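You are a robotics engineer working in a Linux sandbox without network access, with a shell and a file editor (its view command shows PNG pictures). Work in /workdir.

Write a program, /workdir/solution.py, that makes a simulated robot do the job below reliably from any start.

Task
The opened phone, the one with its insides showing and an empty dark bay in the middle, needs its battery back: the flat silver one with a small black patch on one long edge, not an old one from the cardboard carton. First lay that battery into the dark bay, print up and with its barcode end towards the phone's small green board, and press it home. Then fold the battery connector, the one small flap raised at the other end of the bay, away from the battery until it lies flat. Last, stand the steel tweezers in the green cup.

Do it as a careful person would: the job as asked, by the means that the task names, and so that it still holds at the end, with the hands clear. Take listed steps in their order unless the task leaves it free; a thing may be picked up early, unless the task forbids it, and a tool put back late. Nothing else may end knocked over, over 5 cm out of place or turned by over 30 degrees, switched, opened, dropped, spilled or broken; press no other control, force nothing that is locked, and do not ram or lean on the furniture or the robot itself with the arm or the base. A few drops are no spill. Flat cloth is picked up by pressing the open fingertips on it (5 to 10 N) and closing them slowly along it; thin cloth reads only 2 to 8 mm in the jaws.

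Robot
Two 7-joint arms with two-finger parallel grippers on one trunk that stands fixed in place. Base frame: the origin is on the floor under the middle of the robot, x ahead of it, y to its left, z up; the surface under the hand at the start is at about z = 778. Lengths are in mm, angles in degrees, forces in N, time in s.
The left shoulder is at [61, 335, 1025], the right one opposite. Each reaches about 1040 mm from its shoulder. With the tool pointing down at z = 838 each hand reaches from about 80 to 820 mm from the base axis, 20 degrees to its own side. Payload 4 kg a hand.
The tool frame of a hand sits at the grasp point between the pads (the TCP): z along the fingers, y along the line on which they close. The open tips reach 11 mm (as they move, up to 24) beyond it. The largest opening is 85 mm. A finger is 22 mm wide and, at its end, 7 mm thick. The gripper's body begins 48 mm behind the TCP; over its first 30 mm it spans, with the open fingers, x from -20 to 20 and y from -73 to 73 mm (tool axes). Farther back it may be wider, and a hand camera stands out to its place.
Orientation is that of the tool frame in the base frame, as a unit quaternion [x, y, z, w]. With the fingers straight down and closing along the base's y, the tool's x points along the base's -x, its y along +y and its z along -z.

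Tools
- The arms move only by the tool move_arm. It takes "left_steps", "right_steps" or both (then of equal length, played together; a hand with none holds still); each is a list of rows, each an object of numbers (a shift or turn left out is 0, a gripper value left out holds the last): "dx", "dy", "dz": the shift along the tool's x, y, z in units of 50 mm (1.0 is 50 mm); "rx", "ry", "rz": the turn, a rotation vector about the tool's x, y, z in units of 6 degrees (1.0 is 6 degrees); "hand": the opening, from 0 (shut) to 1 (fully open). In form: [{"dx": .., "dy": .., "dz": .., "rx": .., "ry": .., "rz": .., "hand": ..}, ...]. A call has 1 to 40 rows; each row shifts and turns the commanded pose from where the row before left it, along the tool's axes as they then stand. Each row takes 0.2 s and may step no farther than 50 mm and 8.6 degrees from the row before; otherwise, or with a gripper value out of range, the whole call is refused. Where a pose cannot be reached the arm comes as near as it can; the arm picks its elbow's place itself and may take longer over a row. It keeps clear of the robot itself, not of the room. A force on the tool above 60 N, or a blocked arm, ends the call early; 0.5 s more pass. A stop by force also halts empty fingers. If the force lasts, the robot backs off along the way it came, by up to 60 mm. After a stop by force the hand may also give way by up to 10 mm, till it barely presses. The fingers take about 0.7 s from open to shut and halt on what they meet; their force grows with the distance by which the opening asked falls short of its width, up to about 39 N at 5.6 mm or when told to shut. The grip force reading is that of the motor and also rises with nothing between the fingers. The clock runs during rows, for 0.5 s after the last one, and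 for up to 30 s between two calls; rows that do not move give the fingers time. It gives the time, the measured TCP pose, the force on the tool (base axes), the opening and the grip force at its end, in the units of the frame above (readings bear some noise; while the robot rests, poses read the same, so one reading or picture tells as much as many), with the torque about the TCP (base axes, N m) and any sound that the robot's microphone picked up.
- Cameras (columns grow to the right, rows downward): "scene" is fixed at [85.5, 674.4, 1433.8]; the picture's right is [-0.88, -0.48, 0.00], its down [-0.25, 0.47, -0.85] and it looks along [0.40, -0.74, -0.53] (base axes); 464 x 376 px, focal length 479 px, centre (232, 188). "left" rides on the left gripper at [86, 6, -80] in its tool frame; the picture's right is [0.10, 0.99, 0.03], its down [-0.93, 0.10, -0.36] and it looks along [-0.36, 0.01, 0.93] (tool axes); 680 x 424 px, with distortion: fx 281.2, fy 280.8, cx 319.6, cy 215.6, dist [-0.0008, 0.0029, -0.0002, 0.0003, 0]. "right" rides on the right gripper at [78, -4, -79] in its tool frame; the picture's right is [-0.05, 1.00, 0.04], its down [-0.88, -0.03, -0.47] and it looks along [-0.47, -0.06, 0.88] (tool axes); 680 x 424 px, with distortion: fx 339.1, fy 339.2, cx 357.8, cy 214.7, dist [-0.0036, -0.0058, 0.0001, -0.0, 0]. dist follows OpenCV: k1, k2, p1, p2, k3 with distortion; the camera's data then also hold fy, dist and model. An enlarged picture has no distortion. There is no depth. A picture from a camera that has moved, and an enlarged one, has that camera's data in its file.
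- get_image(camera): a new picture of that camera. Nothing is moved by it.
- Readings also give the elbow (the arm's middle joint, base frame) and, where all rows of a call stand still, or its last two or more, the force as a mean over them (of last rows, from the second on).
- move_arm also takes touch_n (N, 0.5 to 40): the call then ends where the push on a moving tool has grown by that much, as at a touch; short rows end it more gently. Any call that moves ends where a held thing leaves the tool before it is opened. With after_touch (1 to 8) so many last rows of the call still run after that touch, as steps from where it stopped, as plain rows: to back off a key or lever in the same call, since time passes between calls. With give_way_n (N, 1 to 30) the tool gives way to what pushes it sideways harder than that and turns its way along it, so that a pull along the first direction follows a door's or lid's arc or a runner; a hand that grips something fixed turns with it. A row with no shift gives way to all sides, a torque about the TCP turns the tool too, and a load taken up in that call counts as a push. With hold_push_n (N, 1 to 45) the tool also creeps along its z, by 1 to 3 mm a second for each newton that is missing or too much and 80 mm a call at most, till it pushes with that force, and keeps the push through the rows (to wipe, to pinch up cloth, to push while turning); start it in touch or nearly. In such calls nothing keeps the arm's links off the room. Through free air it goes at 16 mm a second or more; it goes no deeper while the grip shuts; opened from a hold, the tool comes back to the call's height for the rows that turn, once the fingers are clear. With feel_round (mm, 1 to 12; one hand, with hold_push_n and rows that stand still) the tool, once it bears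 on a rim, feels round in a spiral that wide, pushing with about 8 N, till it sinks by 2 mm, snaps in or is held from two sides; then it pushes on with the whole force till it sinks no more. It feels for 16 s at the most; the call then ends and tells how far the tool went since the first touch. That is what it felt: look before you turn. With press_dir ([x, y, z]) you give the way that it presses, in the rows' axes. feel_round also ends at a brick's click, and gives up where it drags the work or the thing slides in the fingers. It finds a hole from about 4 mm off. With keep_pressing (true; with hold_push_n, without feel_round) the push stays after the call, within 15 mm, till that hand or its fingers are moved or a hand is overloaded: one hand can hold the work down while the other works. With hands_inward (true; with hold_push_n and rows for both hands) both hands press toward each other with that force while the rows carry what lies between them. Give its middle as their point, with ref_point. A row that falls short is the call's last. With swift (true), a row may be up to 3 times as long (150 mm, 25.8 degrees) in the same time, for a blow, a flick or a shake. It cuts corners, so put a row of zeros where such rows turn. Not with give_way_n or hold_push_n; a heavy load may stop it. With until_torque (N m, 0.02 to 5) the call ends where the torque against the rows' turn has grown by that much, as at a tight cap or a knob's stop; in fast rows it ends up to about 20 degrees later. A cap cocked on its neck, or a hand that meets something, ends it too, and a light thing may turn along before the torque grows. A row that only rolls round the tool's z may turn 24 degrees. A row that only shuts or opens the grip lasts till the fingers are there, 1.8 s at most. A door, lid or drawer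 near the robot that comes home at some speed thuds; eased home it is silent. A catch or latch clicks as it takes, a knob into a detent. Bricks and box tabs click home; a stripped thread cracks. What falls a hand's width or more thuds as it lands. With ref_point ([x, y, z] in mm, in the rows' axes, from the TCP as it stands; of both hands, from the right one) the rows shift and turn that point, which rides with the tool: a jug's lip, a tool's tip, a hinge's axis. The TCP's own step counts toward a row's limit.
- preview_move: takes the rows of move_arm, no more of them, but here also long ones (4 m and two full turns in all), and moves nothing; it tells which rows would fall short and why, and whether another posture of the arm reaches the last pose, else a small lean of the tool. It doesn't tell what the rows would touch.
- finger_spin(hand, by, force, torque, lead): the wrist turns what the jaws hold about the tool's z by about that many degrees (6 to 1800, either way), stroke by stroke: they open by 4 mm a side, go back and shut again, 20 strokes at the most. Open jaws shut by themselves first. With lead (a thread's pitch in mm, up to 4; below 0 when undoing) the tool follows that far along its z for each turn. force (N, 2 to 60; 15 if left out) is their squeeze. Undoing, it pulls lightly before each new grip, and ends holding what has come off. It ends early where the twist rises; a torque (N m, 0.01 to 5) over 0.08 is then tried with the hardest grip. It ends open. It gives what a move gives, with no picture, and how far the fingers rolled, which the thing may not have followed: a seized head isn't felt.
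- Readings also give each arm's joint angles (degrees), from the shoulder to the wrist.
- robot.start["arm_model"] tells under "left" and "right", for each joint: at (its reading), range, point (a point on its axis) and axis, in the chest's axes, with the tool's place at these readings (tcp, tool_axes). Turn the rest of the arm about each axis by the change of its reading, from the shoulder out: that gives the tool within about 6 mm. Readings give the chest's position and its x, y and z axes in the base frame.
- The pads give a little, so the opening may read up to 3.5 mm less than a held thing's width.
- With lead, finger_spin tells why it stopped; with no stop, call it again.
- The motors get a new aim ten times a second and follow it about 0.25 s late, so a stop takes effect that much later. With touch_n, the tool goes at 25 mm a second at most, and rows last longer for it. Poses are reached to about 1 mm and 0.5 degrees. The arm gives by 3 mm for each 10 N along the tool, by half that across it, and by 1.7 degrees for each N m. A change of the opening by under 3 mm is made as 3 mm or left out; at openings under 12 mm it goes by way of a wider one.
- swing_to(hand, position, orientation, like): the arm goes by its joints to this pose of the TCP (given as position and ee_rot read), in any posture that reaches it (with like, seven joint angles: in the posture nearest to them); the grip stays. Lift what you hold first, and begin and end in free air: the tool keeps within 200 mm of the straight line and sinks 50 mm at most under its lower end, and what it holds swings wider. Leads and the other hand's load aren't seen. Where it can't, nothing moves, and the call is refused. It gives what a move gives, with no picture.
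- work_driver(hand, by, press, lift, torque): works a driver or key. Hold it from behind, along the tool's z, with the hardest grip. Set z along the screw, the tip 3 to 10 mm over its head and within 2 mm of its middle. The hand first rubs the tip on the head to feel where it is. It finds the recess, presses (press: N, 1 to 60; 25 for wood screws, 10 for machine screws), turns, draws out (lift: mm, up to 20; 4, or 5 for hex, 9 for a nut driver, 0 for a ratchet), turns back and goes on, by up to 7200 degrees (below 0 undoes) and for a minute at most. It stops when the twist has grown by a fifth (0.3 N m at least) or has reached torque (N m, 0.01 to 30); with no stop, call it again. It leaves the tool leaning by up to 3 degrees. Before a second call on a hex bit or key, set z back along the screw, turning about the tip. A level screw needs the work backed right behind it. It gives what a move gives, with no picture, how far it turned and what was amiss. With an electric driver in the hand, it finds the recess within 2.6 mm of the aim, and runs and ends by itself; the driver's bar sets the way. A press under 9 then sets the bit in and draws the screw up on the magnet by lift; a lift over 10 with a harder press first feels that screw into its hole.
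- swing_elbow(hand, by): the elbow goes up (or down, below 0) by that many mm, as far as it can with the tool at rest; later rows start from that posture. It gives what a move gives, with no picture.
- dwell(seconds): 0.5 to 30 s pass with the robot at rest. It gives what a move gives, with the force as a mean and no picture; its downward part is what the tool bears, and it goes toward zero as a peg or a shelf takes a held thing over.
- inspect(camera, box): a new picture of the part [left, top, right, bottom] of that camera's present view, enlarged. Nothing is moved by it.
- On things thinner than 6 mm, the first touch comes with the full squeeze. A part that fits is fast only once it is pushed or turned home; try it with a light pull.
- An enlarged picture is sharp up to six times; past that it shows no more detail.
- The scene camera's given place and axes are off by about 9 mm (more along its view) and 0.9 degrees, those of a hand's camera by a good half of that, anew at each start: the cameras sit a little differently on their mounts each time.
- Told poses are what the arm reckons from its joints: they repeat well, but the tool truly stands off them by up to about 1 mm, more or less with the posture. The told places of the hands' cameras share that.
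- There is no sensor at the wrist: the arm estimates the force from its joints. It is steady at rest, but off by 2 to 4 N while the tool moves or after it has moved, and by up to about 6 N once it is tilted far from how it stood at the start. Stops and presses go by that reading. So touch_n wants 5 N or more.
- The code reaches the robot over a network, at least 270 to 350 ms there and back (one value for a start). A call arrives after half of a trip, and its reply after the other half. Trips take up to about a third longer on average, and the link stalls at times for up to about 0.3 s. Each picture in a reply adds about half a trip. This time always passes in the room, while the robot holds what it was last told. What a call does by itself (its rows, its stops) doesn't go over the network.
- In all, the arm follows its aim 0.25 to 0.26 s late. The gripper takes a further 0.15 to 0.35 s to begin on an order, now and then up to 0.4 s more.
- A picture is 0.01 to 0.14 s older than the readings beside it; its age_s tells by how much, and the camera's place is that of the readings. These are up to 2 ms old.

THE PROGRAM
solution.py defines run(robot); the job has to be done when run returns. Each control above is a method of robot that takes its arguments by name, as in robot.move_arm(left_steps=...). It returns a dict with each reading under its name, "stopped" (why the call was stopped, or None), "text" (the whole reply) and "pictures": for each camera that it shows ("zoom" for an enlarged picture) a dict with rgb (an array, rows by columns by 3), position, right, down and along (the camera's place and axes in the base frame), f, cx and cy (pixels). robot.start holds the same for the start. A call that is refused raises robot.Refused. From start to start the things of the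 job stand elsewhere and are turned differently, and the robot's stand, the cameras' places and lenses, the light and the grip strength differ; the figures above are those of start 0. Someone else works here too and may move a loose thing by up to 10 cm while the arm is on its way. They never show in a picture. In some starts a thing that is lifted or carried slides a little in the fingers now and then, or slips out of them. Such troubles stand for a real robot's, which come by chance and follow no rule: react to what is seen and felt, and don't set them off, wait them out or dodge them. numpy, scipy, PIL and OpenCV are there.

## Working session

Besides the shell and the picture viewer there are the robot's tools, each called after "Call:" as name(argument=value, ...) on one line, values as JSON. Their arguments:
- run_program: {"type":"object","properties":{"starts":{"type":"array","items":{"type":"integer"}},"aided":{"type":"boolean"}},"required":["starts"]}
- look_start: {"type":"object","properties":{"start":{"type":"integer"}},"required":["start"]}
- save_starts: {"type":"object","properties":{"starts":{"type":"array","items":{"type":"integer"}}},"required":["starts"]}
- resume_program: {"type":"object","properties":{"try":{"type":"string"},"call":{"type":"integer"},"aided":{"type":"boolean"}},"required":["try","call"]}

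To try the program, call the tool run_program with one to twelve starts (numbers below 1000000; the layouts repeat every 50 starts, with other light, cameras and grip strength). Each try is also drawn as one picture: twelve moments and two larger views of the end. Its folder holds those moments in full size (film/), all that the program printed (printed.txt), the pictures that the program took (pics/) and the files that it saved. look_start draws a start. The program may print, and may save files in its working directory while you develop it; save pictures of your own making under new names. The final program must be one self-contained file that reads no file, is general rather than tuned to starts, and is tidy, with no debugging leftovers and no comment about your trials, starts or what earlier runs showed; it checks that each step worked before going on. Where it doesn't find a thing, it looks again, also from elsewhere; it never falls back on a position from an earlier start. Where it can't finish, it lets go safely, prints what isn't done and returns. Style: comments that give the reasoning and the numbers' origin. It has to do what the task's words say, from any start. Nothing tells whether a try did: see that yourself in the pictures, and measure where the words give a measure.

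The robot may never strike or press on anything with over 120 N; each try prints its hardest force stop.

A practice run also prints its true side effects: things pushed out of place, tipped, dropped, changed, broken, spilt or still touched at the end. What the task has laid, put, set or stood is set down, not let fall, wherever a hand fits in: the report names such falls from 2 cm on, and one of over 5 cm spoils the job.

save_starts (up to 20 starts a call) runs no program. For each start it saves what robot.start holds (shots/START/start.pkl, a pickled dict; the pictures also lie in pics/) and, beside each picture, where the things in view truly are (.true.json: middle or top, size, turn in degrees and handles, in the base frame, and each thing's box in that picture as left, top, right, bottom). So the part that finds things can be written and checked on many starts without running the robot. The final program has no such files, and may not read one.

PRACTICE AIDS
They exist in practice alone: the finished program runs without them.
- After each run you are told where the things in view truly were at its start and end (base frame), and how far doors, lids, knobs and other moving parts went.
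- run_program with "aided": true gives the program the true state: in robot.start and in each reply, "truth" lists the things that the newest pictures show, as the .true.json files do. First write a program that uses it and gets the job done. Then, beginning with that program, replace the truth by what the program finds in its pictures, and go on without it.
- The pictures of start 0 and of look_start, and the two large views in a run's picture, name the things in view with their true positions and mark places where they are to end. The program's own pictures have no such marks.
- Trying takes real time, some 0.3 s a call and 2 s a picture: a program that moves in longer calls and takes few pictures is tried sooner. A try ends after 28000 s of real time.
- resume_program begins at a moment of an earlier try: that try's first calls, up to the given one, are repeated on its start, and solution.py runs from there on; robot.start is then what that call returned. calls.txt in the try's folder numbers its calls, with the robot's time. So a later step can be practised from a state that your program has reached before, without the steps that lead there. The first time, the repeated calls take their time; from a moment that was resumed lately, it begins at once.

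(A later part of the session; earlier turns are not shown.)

```bash
cd /workdir; cat dev/p1.py
```

```text
"""Put the battery back into the opened phone, fold its connector flat, and stand the tweezers in the green cup.

The right arm does all the work, guided by its hand camera. The bay leaves the battery about half a millimetre of
play, far less than the error of the camera's given place, so the camera is first calibrated on the phone's brass
screw bosses, and the battery is then lined up with the bay in pictures that show both.

Lengths are in mm, angles in degrees, forces in N. The sizes and colours below describe the parts themselves, as
measured in close pictures and by touch; where the parts lie is always found afresh.
"""
import contextlib
import itertools

import cv2
import numpy as np
from scipy import ndimage
from scipy.optimize import least_squares
from scipy.spatial.transform import Rotation

UP = np.array([0.0, 0.0, 1.0])

# From the robot's description.
MAX_GAP = 85.0
SHOULDER = np.array([61.0, -335.0, 1025.0])
BENCH_Z = 778.0                                          # give or take 10; only a first guess
MOUNT_DOUBT = np.array([3.0, 3.0, 12.0, 0.5, 0.5, 0.5])  # a hand camera's error: shift (most along its view), turn
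FINGERS_DOWN = np.diag([1.0, -1.0, -1.0])

# The phone's frame has its origin amid the tops of the twelve bosses beside the bay, and x towards the green board.
# Boxes are (x from, x to, y from, y to).
BOSSES = np.array([[x, y, 0.0] for y in (-32.9, 32.9) for x in np.arange(-35.0, 36.0, 14.0)])
RIBBON = (-43.6, -41.8, -10.5, -4.5)    # the display's orange cable at the end of the bay
SEAT = np.array([-1.0, 0.0, 1.8])       # middle of the top of a battery that is home
FLAP_Y = 22.0                           # the connector is hinged at x = -41.3
FLAP_HEAD = (-48.8, -45.6, 18.6, 25.6)  # where its plain metal head lies once it is flat
RIM_HEIGHT = 5.6                        # of the phone's rim and bosses over the mat
MAT_THICK = 3.0

# The battery's frame has its origin in the middle of the printed face, x towards the barcode, y towards the patch.
BATTERY_HALF = np.array([39.2, 30.7])
BATTERY_LINE = np.array([37.6, 29.45])  # half the size of the thin light line round the print
BATTERY_THICK = 4.3
BATTERY_GAP = 61.9                      # what the jaws read across its width
BARCODE = (15.7, 35.4, -7.6, 4.7)
PATCH = (-10.8, 10.8, 17.5, 30.3)

# The tweezers' frame has its origin on the mat under the joined end, and x towards the tips.
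# Seen from above they are two lines, given as (places along x, half the distance between the lines there).
TWEEZERS_LONG = 131.0
TWEEZERS_ON_EDGE = ((0, 131), (0.7, 5.9))                 # the narrow V of the two legs
TWEEZERS_FLAT = ((0, 45, 80, 131), (4.0, 5.0, 5.0, 1.2))  # the outline of the upper leg
CUP_HEIGHT = 70.0
CUP_RADII = (20.8, 30.0)                                  # at the foot and at the mouth

# Rough top views, as coloured boxes painted one over another.
MAT_COLOUR = (105, 106, 100)
PHONE_SKETCH = [((-106, 63, -41, 41), MAT_COLOUR),
                ((-101, 59, -36, 36), (98, 96, 99)),     # body and bay
                ((41, 57, -33, 33), (90, 125, 85)),      # green board
                ((-98, -42, -32, 32), (80, 110, 145)),   # main board
                ((-74, -52, -14, 28), (185, 170, 150)),  # its shields
                ((-73, -64, 0, 20), (220, 150, 110))]    # copper foil
BATTERY_SKETCH = [((-44, 44, -36, 36), MAT_COLOUR), ((-39, 39, -31, 31), (175, 172, 165)),
                  (BARCODE, (200, 198, 192)), (PATCH, (55, 55, 55))]
BRASS = np.float32([0.5, 0.5, -0.7])  # weights of red, green and blue that bring out yellow against grey


class Setback(Exception):
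    """An attempt at a step has failed; the step may be begun again from a fresh look."""


# ---------------------------------------------------------------------------------------------------------- geometry

def turn(vector):
    return Rotation.from_rotvec(vector, degrees=True).as_matrix()


def turn_vector(matrix):
    return Rotation.from_matrix(matrix).as_rotvec(degrees=True)


def wrap(angle, middle=0.0):
    """The same angle within half a turn of middle."""
    return (angle - middle + 180.0) % 360.0 - 180.0 + middle


def bearing(vector):
    return np.degrees(np.arctan2(vector[1], vector[0]))


def length(vector):
    return np.linalg.norm(vector, axis=-1)


def corners(half_x, half_y):
    return np.array([[x, y, 0.0] for x in (-half_x, half_x) for y in (-half_y, half_y)])


def plane_grid(box, step):
    """Points that cover a box at z = 0, in rows along x. The step is one number, or one for x and one for y."""
    dx, dy = np.broadcast_to(step, 2)
    x, y = np.meshgrid(np.arange(box[0], box[1] + dx / 2, dx), np.arange(box[2], box[3] + dy / 2, dy))
    return np.stack([x, y, np.zeros_like(x)], axis=-1)


class Frame:
    """A place and three axes (the columns of a matrix). Calling it takes its own points to the outer frame."""

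    def __init__(self, place, axes=np.eye(3)):
        self.place = np.array(place, float)
        self.axes = axes

    @classmethod
    def level(cls, place, yaw):
        return cls(place, turn(UP * yaw))

    def __call__(self, points):
        return np.asarray(points, float) @ self.axes.T + self.place

    def __mul__(self, other):
        return Frame(self(other.place), self.axes @ other.axes)

    def inverse(self):
        return Frame(-self.place @ self.axes, self.axes.T)

    def local(self, points):
        return (np.asarray(points, float) - self.place) @ self.axes

    def moved(self, shift):
        return Frame(self.place + shift, self.axes)

    def nudged(self, step):
        """This frame after a step of six numbers: a shift and a rotation vector, both in its own axes."""
        return self * Frame(step[:3], turn(step[3:]))

    def step_to(self, other):
        step = self.inverse() * other
        return np.concatenate([step.place, turn_vector(step.axes)])

    @property
    def yaw(self):
        return bearing(self.axes[:, 0])


# ---------------------------------------------------------------------------------------------------------- pictures

class View:
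    """A picture with its camera, whose told pose is corrected by mount_error (a step as in Frame.nudged).

    Lens distortion is left out: it is slight, and all fine measuring is done in enlarged pictures, which have none.
    """

    def __init__(self, picture, mount_error):
        self.rgb = np.ascontiguousarray(picture["rgb"], np.float32)
        axes = np.array([picture["right"], picture["down"], picture["along"]]).T
        self.told = Frame(picture["position"], Rotation.from_matrix(axes).as_matrix())
        self.camera = self.told.nudged(mount_error)
        self.focal = np.array([picture["f"], picture.get("fy", picture["f"])])
        self.centre = np.array([picture["cx"], picture["cy"]])

    def pixels(self, points, camera=None):
        seen = (camera or self.camera).local(points)
        return self.centre + self.focal * seen[..., :2] / np.maximum(seen[..., 2:], 1.0)

    def on_plane(self, pixels, plane):
        """Where the rays through these pixels meet z = 0 of the frame plane, in that frame."""
        camera = plane.inverse() * self.camera
        flat = (np.asarray(pixels, float) - self.centre) / self.focal
        rays = flat @ camera.axes[:, :2].T + camera.axes[:, 2]
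        return camera.place - rays * camera.place[2] / rays[..., 2:]

    def shows(self, points):
        pixels = self.pixels(points)
        return np.all((pixels > 1) & (pixels < np.array(self.rgb.shape[1::-1]) - 2), axis=-1)

    def colours(self, points):
        """The colours at a grid of points; a grid on a plane gives a true-to-scale top view of it."""
        pixels = self.pixels(points).astype(np.float32)
        return cv2.remap(self.rgb, pixels[..., 0], pixels[..., 1], cv2.INTER_CUBIC,
                         borderMode=cv2.BORDER_REPLICATE).clip(0, 255)


def shades(rgb, lightness):
    """Weighted lightness and two colour contrasts. In logarithms, exposure and colour cast only add a constant."""
    r, g, b = np.moveaxis(np.log(rgb + 20.0), -1, 0)  # the 20 keeps the grain of dark parts down
    return np.float32(np.stack([lightness * (r + g + b) / 3, 1.5 * (r - b), 2.5 * (g - (r + b) / 2)], axis=-1))


def peak_offset(before, at, after):
    """Where the parabola through three neighbouring values peaks, in cells from the middle one."""
    return 0.5 * (before - after) / np.minimum(before - 2 * at + after, -1e-9)


def best_distinct(found, count=4):
    """The best few of a list of (score, frame), without repeats of nearly the same frame."""
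    kept = []
    for score, frame in sorted(found, key=lambda item: -item[0]):
        if all(length(frame.place - other.place) > 20 or abs(wrap(frame.yaw - other.yaw)) > 30 for _, other in kept):
            kept.append((score, frame))
    return kept[:count]


def match_sketch(view, sketch, around, radius, lightness):
    """Likely poses of a sketched flat thing near a point, as (score, frame). They still need a closer look."""
    step = 1.5  # about a pixel at the height from which the mat is surveyed
    cells = plane_grid(sketch[0][0], step)
    drawing = np.zeros(cells.shape, np.float32)
    for (x0, x1, y0, y1), colour in sketch:
        drawing[(cells[..., 0] >= x0) & (cells[..., 0] < x1 + step / 2)
                & (cells[..., 1] >= y0) & (cells[..., 1] < y1 + step / 2)] = colour
    drawing = shades(cv2.GaussianBlur(drawing, (0, 0), 1.0), lightness)
    grid = plane_grid((-radius, radius, -radius, radius), step)
    found = []
    for yaw in range(0, 360, 5):
        plane = Frame.level(around, yaw)
        top = shades(cv2.GaussianBlur(view.colours(plane(grid)), (0, 0), 0.7), lightness)
        score = cv2.matchTemplate(top, drawing, cv2.TM_CCOEFF_NORMED)
        places = plane(grid[:score.shape[0], :score.shape[1]] - cells[0, 0])
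        score[~view.shows(places)] = 0
        best = np.unravel_index(score.argmax(), score.shape)
        found.append((score[best], Frame.level(places[best], yaw)))
    return best_distinct(found)


# -------------------------------------------------------------------------------------------------- seeing the phone

def find_bosses(view, guess, doubt):
    """The bosses that show, and their pixels, for a phone that lies within doubt mm of the guess."""
    step = 0.2
    grid = guess(plane_grid(np.array([-1, 1, -1, 1]) * (42 + doubt), step))
    brass = view.colours(grid) @ BRASS
    radius = length(plane_grid((-2, 2, -2, 2), step))
    ring = ndimage.gaussian_filter(np.float32((radius > 0.8) & (radius < 1.5)), 1.2)  # a boss from above
    score = cv2.matchTemplate(np.pad(brass, len(ring) // 2, mode="edge"), ring, cv2.TM_CCOEFF_NORMED)
    peaks = (score == ndimage.maximum_filter(score, 15)) & (score > 0.55) & view.shows(grid)
    i, j = np.array(np.nonzero(peaks[1:-1, 1:-1])) + 1
    rings = guess.local(grid[i, j])
    rings[:, 0] += step * peak_offset(score[i, j - 1], score[i, j], score[i, j + 1])
    rings[:, 1] += step * peak_offset(score[i - 1, j], score[i, j], score[i + 1, j])

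    # Other specks look like rings too, so take the placing of the whole pattern that meets most of them; of equal
    # ones, that nearest to the guess. An error in the guessed height changes the pattern's scale.
    best, best_votes = None, 0
    for yaw, scale in itertools.product(range(-10, 11, 2), 1 + doubt * np.linspace(-0.006, 0.006, 7)):
        shifts = rings[:, None] - scale * BOSSES @ turn(UP * yaw).T
        for shift in shifts[length(shifts) < doubt]:
            misses = length(shifts - shift)
            votes = np.maximum(0, 1 - (misses.min(0) / 2.5) ** 2).sum() - 0.001 * length(shift)
            if votes > best_votes:
                best, best_votes = misses, votes
    if best_votes < 4.5:
        return BOSSES[:0], np.zeros((0, 2))
    hit = best.min(0) < 2.5
    bosses, rings = BOSSES[hit], rings[best.argmin(0)[hit]]

    # Real bosses follow one affine map of the pattern to well within their own radius.
    real = length((bosses + UP) @ np.linalg.lstsq(bosses + UP, rings, rcond=None)[0] - rings) < 0.9
    return bosses[real], view.pixels(guess(rings[real]))


def track_bosses(view, guess):
    """Like find_bosses for a close guess, by the outer halves alone: a battery over the bay hides the inner ones."""
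    step = 0.1
    cells = plane_grid((-2.2, 2.2, 0.2, 2.2), step)
    arc = ndimage.gaussian_filter(np.float32(abs(length(cells) - 1.15) < 0.35), 0.2 / step)
    grid = plane_grid((-4.2, 4.2, -1.3, 3.7), step)
    hit, seen = [], []
    for boss in BOSSES:
        outward = [1, np.sign(boss[1]), 1]
        score = cv2.matchTemplate(view.colours(guess(boss + grid * outward)) @ BRASS, arc, cv2.TM_CCOEFF_NORMED)
        best = np.unravel_index(score.argmax(), score.shape)
        seen.append(guess(boss + (grid[best] - cells[0, 0]) * outward))
        hit.append(score[best] > 0.7 and view.shows(seen[-1]))
    return BOSSES[hit], view.pixels(seen)[hit]


def ribbon_missing(view, phone):
    """Whether the ribbon's place is in the picture but not orange. The ribbon is redder than the frame by over 0.6."""
    spot = plane_grid(RIBBON, 0.5)
    ribbon, frame = (np.median(shades(view.colours(phone(spot + [0, y, 0])), 0)[..., 1]) for y in (0, 12))
    return view.shows(phone(spot)).all() and ribbon - frame < 0.3


def fit_phone(view, guess, found, least):
    """The level pose of the phone that explains the bosses found, or None if they are too few or disagree.

    Ten bosses or fewer also fit a phone that lies one pitch further along, so then the ribbon has to agree too.
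    """
    bosses, pixels = found
    if len(bosses) < least:
        return None
    fit = least_squares(lambda x: (view.pixels(Frame.level(x[:3], x[3])(bosses)) - pixels).ravel(),
                        [*guess.place, guess.yaw], loss="soft_l1", f_scale=0.5)
    phone = Frame.level(fit.x[:3], fit.x[3])
    if np.median(abs(fit.fun)) > 2.0 or (len(bosses) <= 10 and ribbon_missing(view, phone)):
        return None
    return phone


def fit_mount(sights, phone):
    """The camera's error on its mount and the phone's pose, fitted together to the bosses seen from several sides.

    Each miss is divided by its expected size: 0.2 pixels for a boss, 0.25 mm and 0.04 degrees for the wobble (the
    arm's own error, which differs from posture to posture), and 6 mm for the height of the bench.
    """
    def misses(x):
        frame = Frame.level(x[6:9], x[9])
        wobble = x[10:].reshape(-1, 6)
        off = [(view.pixels(frame(bosses), view.told.nudged(x[:6] + w)) - pixels).ravel() / 0.2
               for (view, bosses, pixels), w in zip(sights, wobble)]
        return np.concatenate(off + [(wobble / np.repeat([0.25, 0.04], 3)).ravel(), x[:6] / MOUNT_DOUBT,
                                     [(x[8] - BENCH_Z - MAT_THICK - RIM_HEIGHT) / 6.0]])

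    first = np.concatenate([np.zeros(6), phone.place, [phone.yaw], np.zeros(6 * len(sights))])
    x = least_squares(misses, least_squares(misses, first).x, loss="soft_l1").x
    if abs(x[10:].reshape(-1, 6)[:, :3]).max() > 1.5:  # the arm is never off by more than about 1 mm
        raise Setback("the phone has moved between two pictures")
    return x[:6], Frame.level(x[6:9], x[9])


def green_end_ahead(view, phone):
    """The bosses look alike both ways round, so compare the boards: x must point to the greener, less blue one."""
    ahead, behind = (shades(view.colours(phone(plane_grid((x, x + 6, -28, 16), 1.0))), 0) for x in (43, -50))
    return np.median(ahead, axis=(0, 1)).sum() > np.median(behind, axis=(0, 1)).sum()


def flap_is_flat(view, phone):
    """The connector's head is evenly bright; while it is raised, the dark slot of its socket shows there instead."""
    grey = view.colours(phone(plane_grid(FLAP_HEAD, 0.3))).mean(-1)
    return np.percentile(grey, 4) > 0.75 * np.percentile(grey, 90)


# ------------------------------------------------------------------------------------------------ seeing the battery

def box_edges(box, spacing, margin):
    """Pairs of a point and its outward normal along the sides of a box, a margin away from the corners."""
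    x0, x1, y0, y1 = box
    xs = np.linspace(x0 + margin, x1 - margin, max(2, round((x1 - x0) / spacing)))
    ys = np.linspace(y0 + margin, y1 - margin, max(2, round((y1 - y0) / spacing)))
    return np.array([[[x, y, 0], [0, side, 0]] for y, side in ((y0, -1), (y1, 1)) for x in xs]
                    + [[[x, y, 0], [side, 0, 0]] for x, side in ((x0, -1), (x1, 1)) for y in ys], float)


def battery_border(half):
    """The edges of a border round the battery's face, without the stretch that the black patch covers."""
    edges = box_edges((-half[0], half[0], -half[1], half[1]), 4.0, 4.0)
    return edges[(abs(edges[:, 0, 0]) > PATCH[1] + 3) | (edges[:, 0, 1] < 0)]


def trace_edges(view, frame, edges, kind, span):
    """Look up to span mm across each edge for a step or a light line. Gives the edges found and their pixels."""
    step = 0.05
    points, normals = edges[:, 0], edges[:, 1]
    offsets = np.arange(-span - 1, span + 1 + step / 2, step)
    across = points[:, None] + offsets[:, None] * normals[:, None]
    sideways = np.cross(normals, UP)[:, None]
    profile = np.mean([view.colours(frame(across + s * sideways)).mean(-1) for s in np.linspace(-1.5, 1.5, 11)], 0)
    profile /= profile.max(1, keepdims=True) + 10  # so that the contrast asked for holds in any light
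    if kind == "line":
        response = -ndimage.gaussian_filter1d(profile, 0.22 / step, order=2, truncate=6) * (0.22 / step) ** 2
    else:
        response = ndimage.gaussian_filter1d(profile, 0.3 / step, order=1) * (0.3 / step)
        response *= 1 if kind == "dark inside" else -1
    rows, best = np.arange(len(points)), np.where(abs(offsets) <= span, response, -1).argmax(1)
    seen = frame(points + offsets[best, None] * normals)
    good = (response[rows, best] > 0.015) & (abs(offsets[best]) < span - step) & view.shows(seen)
    return edges[good], view.pixels(seen[good])


def fit_battery(view, guess):
    """The battery's full pose near a guess, or None unless most of its print is where it belongs.

    That demand also tells the new battery from the old ones, and its barcode end from the other.
    """
    patch = box_edges(PATCH, 3.0, 4.5)
    patch = (patch[patch[:, 1, 1] <= 0], "dark inside")
    label = (box_edges(BARCODE, 4.0, 2.5), "light inside")
    outline = (battery_border(BATTERY_HALF), "light inside")
    line = (battery_border(BATTERY_LINE), "line")
    weights = np.array([0, 0, 1 / 3, 1 / 4, 1 / 4, 0])  # the guess's height is good to 3 mm, its tilt to 4 degrees
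    step = np.zeros(6)

    # The outline catches the battery from far off. The print is the finer measure: no side wall or shadow shifts it.
    for parts, span, noise in (((outline, patch), 5.0, 0.6), ((outline, patch), 2.0, 0.3),
                               ((line, patch, label), 0.9, 0.1), ((line, patch, label), 0.6, 0.08)):
        frame = guess.nudged(step)
        traced = [trace_edges(view, frame, edges, kind, span) for edges, kind in parts]
        edges, pixels = (np.concatenate(column) for column in zip(*traced))
        if len(edges) < 20:
            return None

        def misses(x):
            off = np.sum((view.on_plane(pixels, guess.nudged(x)) - edges[:, 0]) * edges[:, 1], axis=1)
            return np.concatenate([off / noise, x * weights])

        fit = least_squares(misses, step, loss="cauchy" if span < 5 else "soft_l1")
        step = fit.x
    share = np.sum(abs(fit.fun[:-6]) * noise < 0.25) / sum(len(edges) for edges, _ in parts)
    return guess.nudged(step) if share > 0.55 else None  # fingers and glare may hide the rest
```

```bash
cd /workdir; cat dev/p3.py; cat dev/debug.py; cat dev/x7.py
```

```text
# ------------------------------------------------------------------------------------ seeing the tweezers and the cup

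def match_tweezers(view, around, flat, reach, turns, step):
    """Likely poses of the tweezers, lying flat or on edge, as (score, frame).

    They are sought within reach (x, y) of a frame, at the given turns from it, on a grid of the given step (x, y).
    The score is the share of the worse of their two lines that shows, so one long edge alone does not count.
    """
    # On edge, the legs show as two lines only from 36 mm on. Lines that go on past an end count against a pose.
    box = np.array([-15 if flat else 36, TWEEZERS_LONG + 15, -8, 8])
    cells = plane_grid(box, step)
    x, y = cells[..., 0], cells[..., 1]
    spread = np.interp(x, *(TWEEZERS_FLAT if flat else TWEEZERS_ON_EDGE))
    width = 0.9 if flat else 0.6
    legs = [np.float32(np.maximum(0, 1 - abs(y - side * spread) / width) * np.sign(x * (TWEEZERS_LONG - x)))
            for side in (-1, 1)]
    grid = plane_grid(box + np.repeat(reach, 2) * [-1, 1, -1, 1], step)
    beside = round(1.5 / step[1])
    found = []
    for angle in turns:
        plane = Frame.level(around.place, around.yaw + angle)
        points = plane(grid + UP * 6)  # the mean height of their upper side
        lines = np.log(view.colours(points).mean(-1) + 20)
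        if flat:  # a mirroring face may be lighter or darker than the mat, so any step in brightness will do
            lines = 3 * abs(ndimage.gaussian_filter(lines, (0.5 / step[1], 2 / step[0]), order=(1, 0))) / step[1]
        ridge = lines - np.maximum(np.roll(lines, beside, 0), np.roll(lines, -beside, 0))
        ridge = np.float32(np.clip(ridge / 0.1, 0, 1) * view.shows(points))  # a contrast of 10 % counts in full
        score = np.minimum(*(cv2.matchTemplate(ridge, leg / leg.clip(0).sum(), cv2.TM_CCORR) for leg in legs))
        best = np.unravel_index(score.argmax(), score.shape)
        found.append((score[best], Frame.level(plane(grid[best] - cells[0, 0]), plane.yaw)))
    return best_distinct(found)


def cup_outline(foot, scale=1.0):
    """36 points round the cup's foot, then 36 round its mouth."""
    ring = turn(np.outer(np.arange(0, 360, 10), UP))[:, :, 0]
    return foot + scale * np.concatenate([ring * CUP_RADII[0], ring * CUP_RADII[1] + UP * CUP_HEIGHT])


def lime(rgb):
    """Pixels of the cup's strong yellowish green (hue about 85 degrees), with room for a colour cast."""
    hue, saturation, value = cv2.split(cv2.cvtColor(cv2.GaussianBlur(rgb, (0, 0), 0.7), cv2.COLOR_RGB2HSV))
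    return (hue > 62) & (hue < 115) & (saturation > 0.42) & (value > 30)


def find_cup(view, bench_z):
    """The middle of the foot of a green patch that has the size and shape of the upright cup, or None.

    Only the patch's extents in 24 directions are compared, so tweezers in front of the cup do no harm. Things on
    the bench may hide its foot, so any extent between that of the mouth and that of the whole cup will do.
    """
    mask = ndimage.binary_opening(lime(view.rgb))
    labels, count = ndimage.label(ndimage.binary_dilation(mask, iterations=max(3, round(view.focal[0] / 80))))
    ways = turn(np.outer(np.arange(0, 360, 15), UP))[:, :2, 0].T
    for label in range(1, count + 1):
        pixels = np.argwhere(mask & (labels == label))[:, ::-1]
        if len(pixels) < 100:
            continue
        extent = (pixels @ ways).max(0) + 0.5
        first = view.on_plane(pixels.mean(0), Frame(UP * (bench_z + CUP_HEIGHT / 2))) + UP * bench_z
        pixel_size = length(first - view.camera.place) / view.focal[0]

        def misses(x):
            drawn = view.pixels(cup_outline(first + [x[0], x[1], 0], 1 + x[2])) @ ways
            nearest = extent.clip(drawn[36:].max(0), drawn.max(0))
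            return np.append(pixel_size * (nearest - extent), CUP_RADII[1] * x[2])

        # The cup fits within about a millimetre and, glare and all, fills over half of its outline with green.
        fit = least_squares(misses, np.zeros(3), loss="soft_l1")
        foot = first + [fit.x[0], fit.x[1], 0]
        area = cv2.contourArea(cv2.convexHull(np.float32(view.pixels(cup_outline(foot)))))
        if np.mean(abs(fit.fun)) < 1.7 and abs(fit.x[2]) < 0.15 and len(pixels) > 0.4 * area:
            return foot
    return None


def cup_is_empty(view, foot):
    """The inside of the cup is smooth, with some 2 % of grain; tweezers in its mouth stand out by 20 % or more."""
    mouth = plane_grid((-30, 30, -30, 30), 0.5)
    grey = np.log(view.colours(foot + UP * CUP_HEIGHT + mouth).mean(-1) + 20)
    detail = abs(ndimage.gaussian_filter(grey, 1) - ndimage.gaussian_filter(grey, 4))
    return np.percentile(detail[length(mouth) < 20], 95) < 0.08


# ------------------------------------------------------------------------------------------------------ moving a hand

def tip_reach(gap):
    """How far the fingertips lie beyond the TCP. They swing on links 57 mm long: from 12 mm open to 24 mm shut."""
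    return np.sqrt(57.15 ** 2 - (gap / 2 - 6.5) ** 2) - 32.5


def pointing_down(place, heading):
    """A tool pose with the fingers down. The heading is the bearing of the tool's x, the side with the camera."""
    return Frame(place, turn(UP * heading) @ FINGERS_DOWN)


class Hand:
    """One arm with its gripper and camera. pose is where the tool is read to be, aim where it was told to go."""

    def __init__(self, robot, side):
        self.robot, self.side = robot, side
        self.mid_heading = 65.0 if side == "right" else -15.0  # the wrist can go half a turn either way from here
        self.mount_error = np.zeros(6)
        self.lens = self.mount = None
        self.heard = ""
        self.read(robot.dwell(seconds=0.5))
        self.aim = self.pose

    def read(self, reply):
        axes = Rotation.from_quat(reply[self.side + "_ee_rot"]).as_matrix()
        self.pose = Frame(reply[self.side + "_position"], axes)
        self.gap = reply[self.side + "_finger_gap"]
        self.stopped = reply["stopped"]
        self.holds = self.gap > 1.0 and reply[self.side + "_finger_force"] > 6  # empty shut jaws read a force too
        self.heard += "".join(line for line in reply["text"].splitlines() if line.startswith("heard"))

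    def lean_and_heading(self, frame):
        """An orientation as the rotation vector that leans the fingers from straight down, and a heading."""
        along = frame.axes[:, 2]
        axis = np.cross(-UP, along)
        lean = axis / max(length(axis), 1e-9) * np.degrees(np.arctan2(length(axis), -along[2]))
        return np.append(lean, wrap(bearing(turn(-lean) @ frame.axes[:, 0]), self.mid_heading))

    def path(self, origin, goal, pace):
        """Poses at most pace mm and 7 degrees apart (a row may turn 8.6), turning the way the wrist has room for."""
        a, b = self.lean_and_heading(origin), self.lean_and_heading(goal)
        if abs(wrap(b[3] - a[3])) < 20:  # a small correction is not worth a whole turn the other way
            b[3] = wrap(b[3], a[3])
        turning = length(b[:3] - a[:3]) + abs(b[3] - a[3])
        count = int(max(1, np.ceil(length(goal.place - origin.place) / pace), np.ceil(turning / 7.0)))
        frames = []
        for part in np.arange(1, count + 1) / count:
            now = a + part * (b - a)
            frames.append(Frame(origin.place + part * (goal.place - origin.place),
                                turn(now[:3]) @ turn(UP * now[3]) @ FINGERS_DOWN))
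        return frames

    def rows(self, frames):
        rows = []
        for before, after in zip([self.aim] + frames, frames):
            values = before.step_to(after) / np.repeat([50.0, 6.0], 3)  # the units of move_arm
            rows.append(dict(zip(("dx", "dy", "dz", "rx", "ry", "rz"), map(float, values))))
        return rows

    def send(self, rows, **options):
        self.read(self.robot.move_arm(**{self.side + "_steps": rows}, **options))

    def move(self, *goals, pace=40.0, gap=None, **options):
        """Go through the goals in straight lines, at pace mm a row. Tells whether the last one was reached."""
        frames = []
        for goal in goals:
            frames += self.path(frames[-1] if frames else self.aim, goal, pace)
        frames.append(frames[-1])  # a row at rest, since the arm lags and a picture is older than its pose
        for first in range(0, len(frames), 40):
            part = frames[first:first + 40]
            rows = self.rows(part)
            if gap is not None:
                rows[0]["hand"] = gap / MAX_GAP
            origin = self.aim.place
            self.send(rows, **options)
            self.aim = part[-1]
            if self.stopped and "touch_n" in options and len(goals) == 1:  # after a touch the aim stays on the line
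                way = (self.aim.place - origin) / max(length(self.aim.place - origin), 1e-9)
                self.aim = Frame(origin + way * ((self.pose.place - origin) @ way), self.aim.axes)
                return False
            if self.stopped or length(self.pose.place - self.aim.place) > 4:
                self.aim = self.pose
                return False
            # Rows are relative, so the aim is only reckoned; drawing it towards the reading keeps it from drifting.
            self.aim = self.aim.nudged(0.3 * self.aim.step_to(self.pose))
        return True

    def settle(self, goal, within, tries=6):
        """A move ends up to 1 mm off; make damped corrections until the tool is within so many mm sideways."""
        for _ in range(tries):
            step = self.pose.step_to(goal)
            if all(abs(step) < [within, within, 0.8, 1.0, 1.0, 0.8 * within]):
                break
            if not self.move(self.aim.nudged(0.7 * step), pace=3.0):
                break

    def grip(self, gap):
        self.send([{"hand": gap / MAX_GAP}, {"dz": 0.0}])

    def touch(self, distance, force=6.0, pace=1.5):
        """Advance along the fingers and tell whether they met something. 6 N is just over the reading's error."""
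        return not self.move(self.aim * Frame([0, 0, distance]), pace=pace, touch_n=force)

    def look(self, points=None):
        """The hand camera's whole picture, or one enlarged round some points, by six times at most."""
        if points is None or self.lens is None:
            self.lens = View(self.robot.get_image(camera=self.side)["pictures"][self.side], self.mount_error)
            self.mount = self.pose.inverse() * self.lens.told
            if points is None:
                return self.lens
        size = np.array(self.lens.rgb.shape[1::-1])
        pixels = self.lens.pixels(points, (self.pose * self.mount).nudged(self.mount_error)).clip(0, size)
        half = size / 2 * np.clip(max(np.ptp(pixels, axis=0) / size), 1 / 6, 1)
        middle = np.clip((pixels.min(0) + pixels.max(0)) / 2, half, size - half)
        box = [int(round(v)) for v in (*(middle - half), *(middle + half))]
        return View(self.robot.inspect(camera=self.side, box=box)["pictures"]["zoom"], self.mount_error)


# ---------------------------------------------------------------- development only
import pickle as _pk, time as _time, functools as _ft
np.set_printoptions(precision=2, suppress=True, linewidth=200)
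_LOG = open('log.txt', 'w')
def P(*a):
    print(' '.join(' '.join(str(x) if not isinstance(x, (float, np.floating)) else '%.2f' % x for x in a).split()).replace('[ ', '[').replace(' ]', ']'), file=_LOG, flush=True)
Frame.tilt = property(lambda s: np.degrees(np.arccos(min(1.0, abs(s.axes[2, 2])))))
Frame.__repr__ = lambda s: '<%.2f %.2f %.2f y%.2f t%.2f>' % (*s.place, s.yaw, s.tilt)
TRUTH = {}
class Spy:
    def __init__(s, r):
        s._r = r; s.n = 0; s.start = r.start; s.Refused = r.Refused
        for t in r.start.get('truth', []): TRUTH[t['name']] = t
    def __getattr__(s, name):
        f = getattr(s._r, name)
        def call(**k):
            r = f(**k); s.n += 1; s.last = r
            for t in r.get('truth', []):
                o = TRUTH.get(t['name']); TRUTH[t['name']] = t
                if o and t['name'] in ('opened phone', 'phone battery', 'steel tweezers', 'green cup') and length(np.subtract(o['centre'], t['centre'])) > 3: P('  TRUTH', t['name'], o['centre'], '->', t['centre'], t['yaw'], t.get('tilt'))
            if name in ('move_arm', 'swing_to', 'swing_elbow'):
                h = 'left' if 'left_steps' in k or k.get('hand') == 'left' else 'right'
                extra = [l[:130] for l in r['text'].split('\n') if not l.startswith(('left_', 'right_', 'time', 'chest', 'right joints', 'left joints'))]
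                extra = [l.replace('the force on the tool changed by as much as was asked; the commanded pose now lies on the row', 'TOUCH') for l in extra]
                P('  #%d' % s.n, h[0], 't%.0f' % r['time'], r[h + '_position'], 'F', r[h + '_contact_force'], 'g', r[h + '_finger_gap'], r[h + '_finger_force'], 'j', np.round(r[h + '_joint angles']).astype(int), *extra)
            return r
        return call
_look = Hand.look
def _saved_look(self, *a, **k):
    v = _look(self, *a, **k); v.n = self.robot.n
    pic = list(self.robot.last['pictures'].values())[0]
    _pk.dump(dict(pic=pic, err=self.mount_error.copy(), pose=(self.pose.place, self.pose.axes), gap=self.gap, truth=self.robot.last.get('truth')), open('view%03d.pkl' % v.n, 'wb'))
    return v
Hand.look = _saved_look
View.__repr__ = lambda s: 'view%d' % getattr(s, 'n', -1)
def _traced(f):
    @_ft.wraps(f)
    def g(*a, **k):
        t = _time.process_time(); r = f(*a, **k)
        P(f.__name__, *[x for x in a if isinstance(x, (View, Frame))], '->', r, '(%.1fs)' % (_time.process_time() - t))
        return r
    return g
for _n in ('match_sketch', 'fit_phone', 'fit_battery', 'fit_mount', 'match_tweezers', 'find_cup', 'cup_is_empty', 'flap_is_flat'):
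    if _n in globals(): globals()[_n] = _traced(globals()[_n])
def _init(self, *a):
    Exception.__init__(self, *a); P('SETBACK', *a); print('setback:', *a)
Setback.__init__ = _init
def _step(f):
    @_ft.wraps(f)
    def g(self, *a, **k):
        P('==', f.__name__, *a, k or ''); r = f(self, *a, **k)
        if r is not None: P('  =', f.__name__, r)
        return r
    return g
for _n in ('calibrate', 'lay_battery', 'pick_battery', 'place_battery', 'push_battery', 'press', 'press_battery', 'fold_connector', 'stand_tweezers', 'pick_tweezers', 'carry_to_cup', 'put_in_cup', 'let_go', 'seat_misses'):
    if hasattr(Job, _n): setattr(Job, _n, _step(getattr(Job, _n)))
_run = run
def run(robot):
    _run(Spy(robot))

_K = {(443.7, -121.9, 1099.7): (1, 20, 2, -4), (466.8, -278.9, 1088.7): (1, 14, 0, 0), (430.0, -164.7, 1152.2): (1, -14, 1, 0), (434.3, -152.1, 1076.5): (1, -30, 25, 15), (404.5, -217.8, 1102.4): (0, 14, 0, 0), (444.6, -117.5, 1086.7): (0, -14, 0, 0), (420.5, -184.2, 1116.4): (0, 28, 1, 0), (411.2, -207.0, 1094.8): (2, 14, 0, 0)}
_V = []
_run2 = run
def run(robot):
    _V.append(min(_K.items(), key=lambda kv: length(np.subtract(kv[0], robot.start['right_position'])))[1]); print('variant', _V)
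    _run2(robot)
_place = Job.place_battery
def _p(self, held):
    if _V and _V[0][0] < 2:
        drop, dx, dy, dyaw = _V[0]
        if drop:
            t = self.phone * Frame([17, 0, BATTERY_THICK + 12]) * held.inverse()
            self.go(Frame(t.place, self.hand.aim.axes), t, pace=15)
            self.hand.grip(68)
        _V.clear()
        self.phone = self.phone * Frame.level([dx, dy, 0], dyaw)
        if drop: raise Setback('dropped on purpose')
    return _place(self, held)
Job.place_battery = _p
_lay = Job.lay_battery
def _l(self, attempt):
    _lay(self, attempt)
    if _V:
        _, dx, dy, dyaw = _V.pop(); self.phone = self.phone * Frame.level([dx, dy, 0], dyaw)
Job.lay_battery = _l
Job.stand_tweezers = lambda s, a: None
```

```bash
cd /workdir; for s in 23 28; do echo "=== $s"; grep -n "TRUTH opened phone" runs/035_start$s/log.txt | cut -c1-200; done
```

```text
=== 23
64:TRUTH opened phone [403.0, 64.0, 776.0] -> [405.0, 70.0, 776.0] -94.00 0
86:TRUTH opened phone [405.0, 70.0, 776.0] -> [405.0, 77.0, 776.0] -93.00 0
111:TRUTH opened phone [405.0, 77.0, 776.0] -> [405.0, 83.0, 776.0] -93.00 0
133:TRUTH opened phone [405.0, 83.0, 776.0] -> [405.0, 88.0, 776.0] -92.00 0
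=== 28
104:TRUTH opened phone [426.0, 106.0, 780.0] -> [426.0, 113.0, 780.0] -94.00 0
126:TRUTH opened phone [426.0, 113.0, 780.0] -> [427.0, 120.0, 780.0] -95.00 0
148:TRUTH opened phone [427.0, 120.0, 780.0] -> [429.0, 126.0, 780.0] -97.00 0
```

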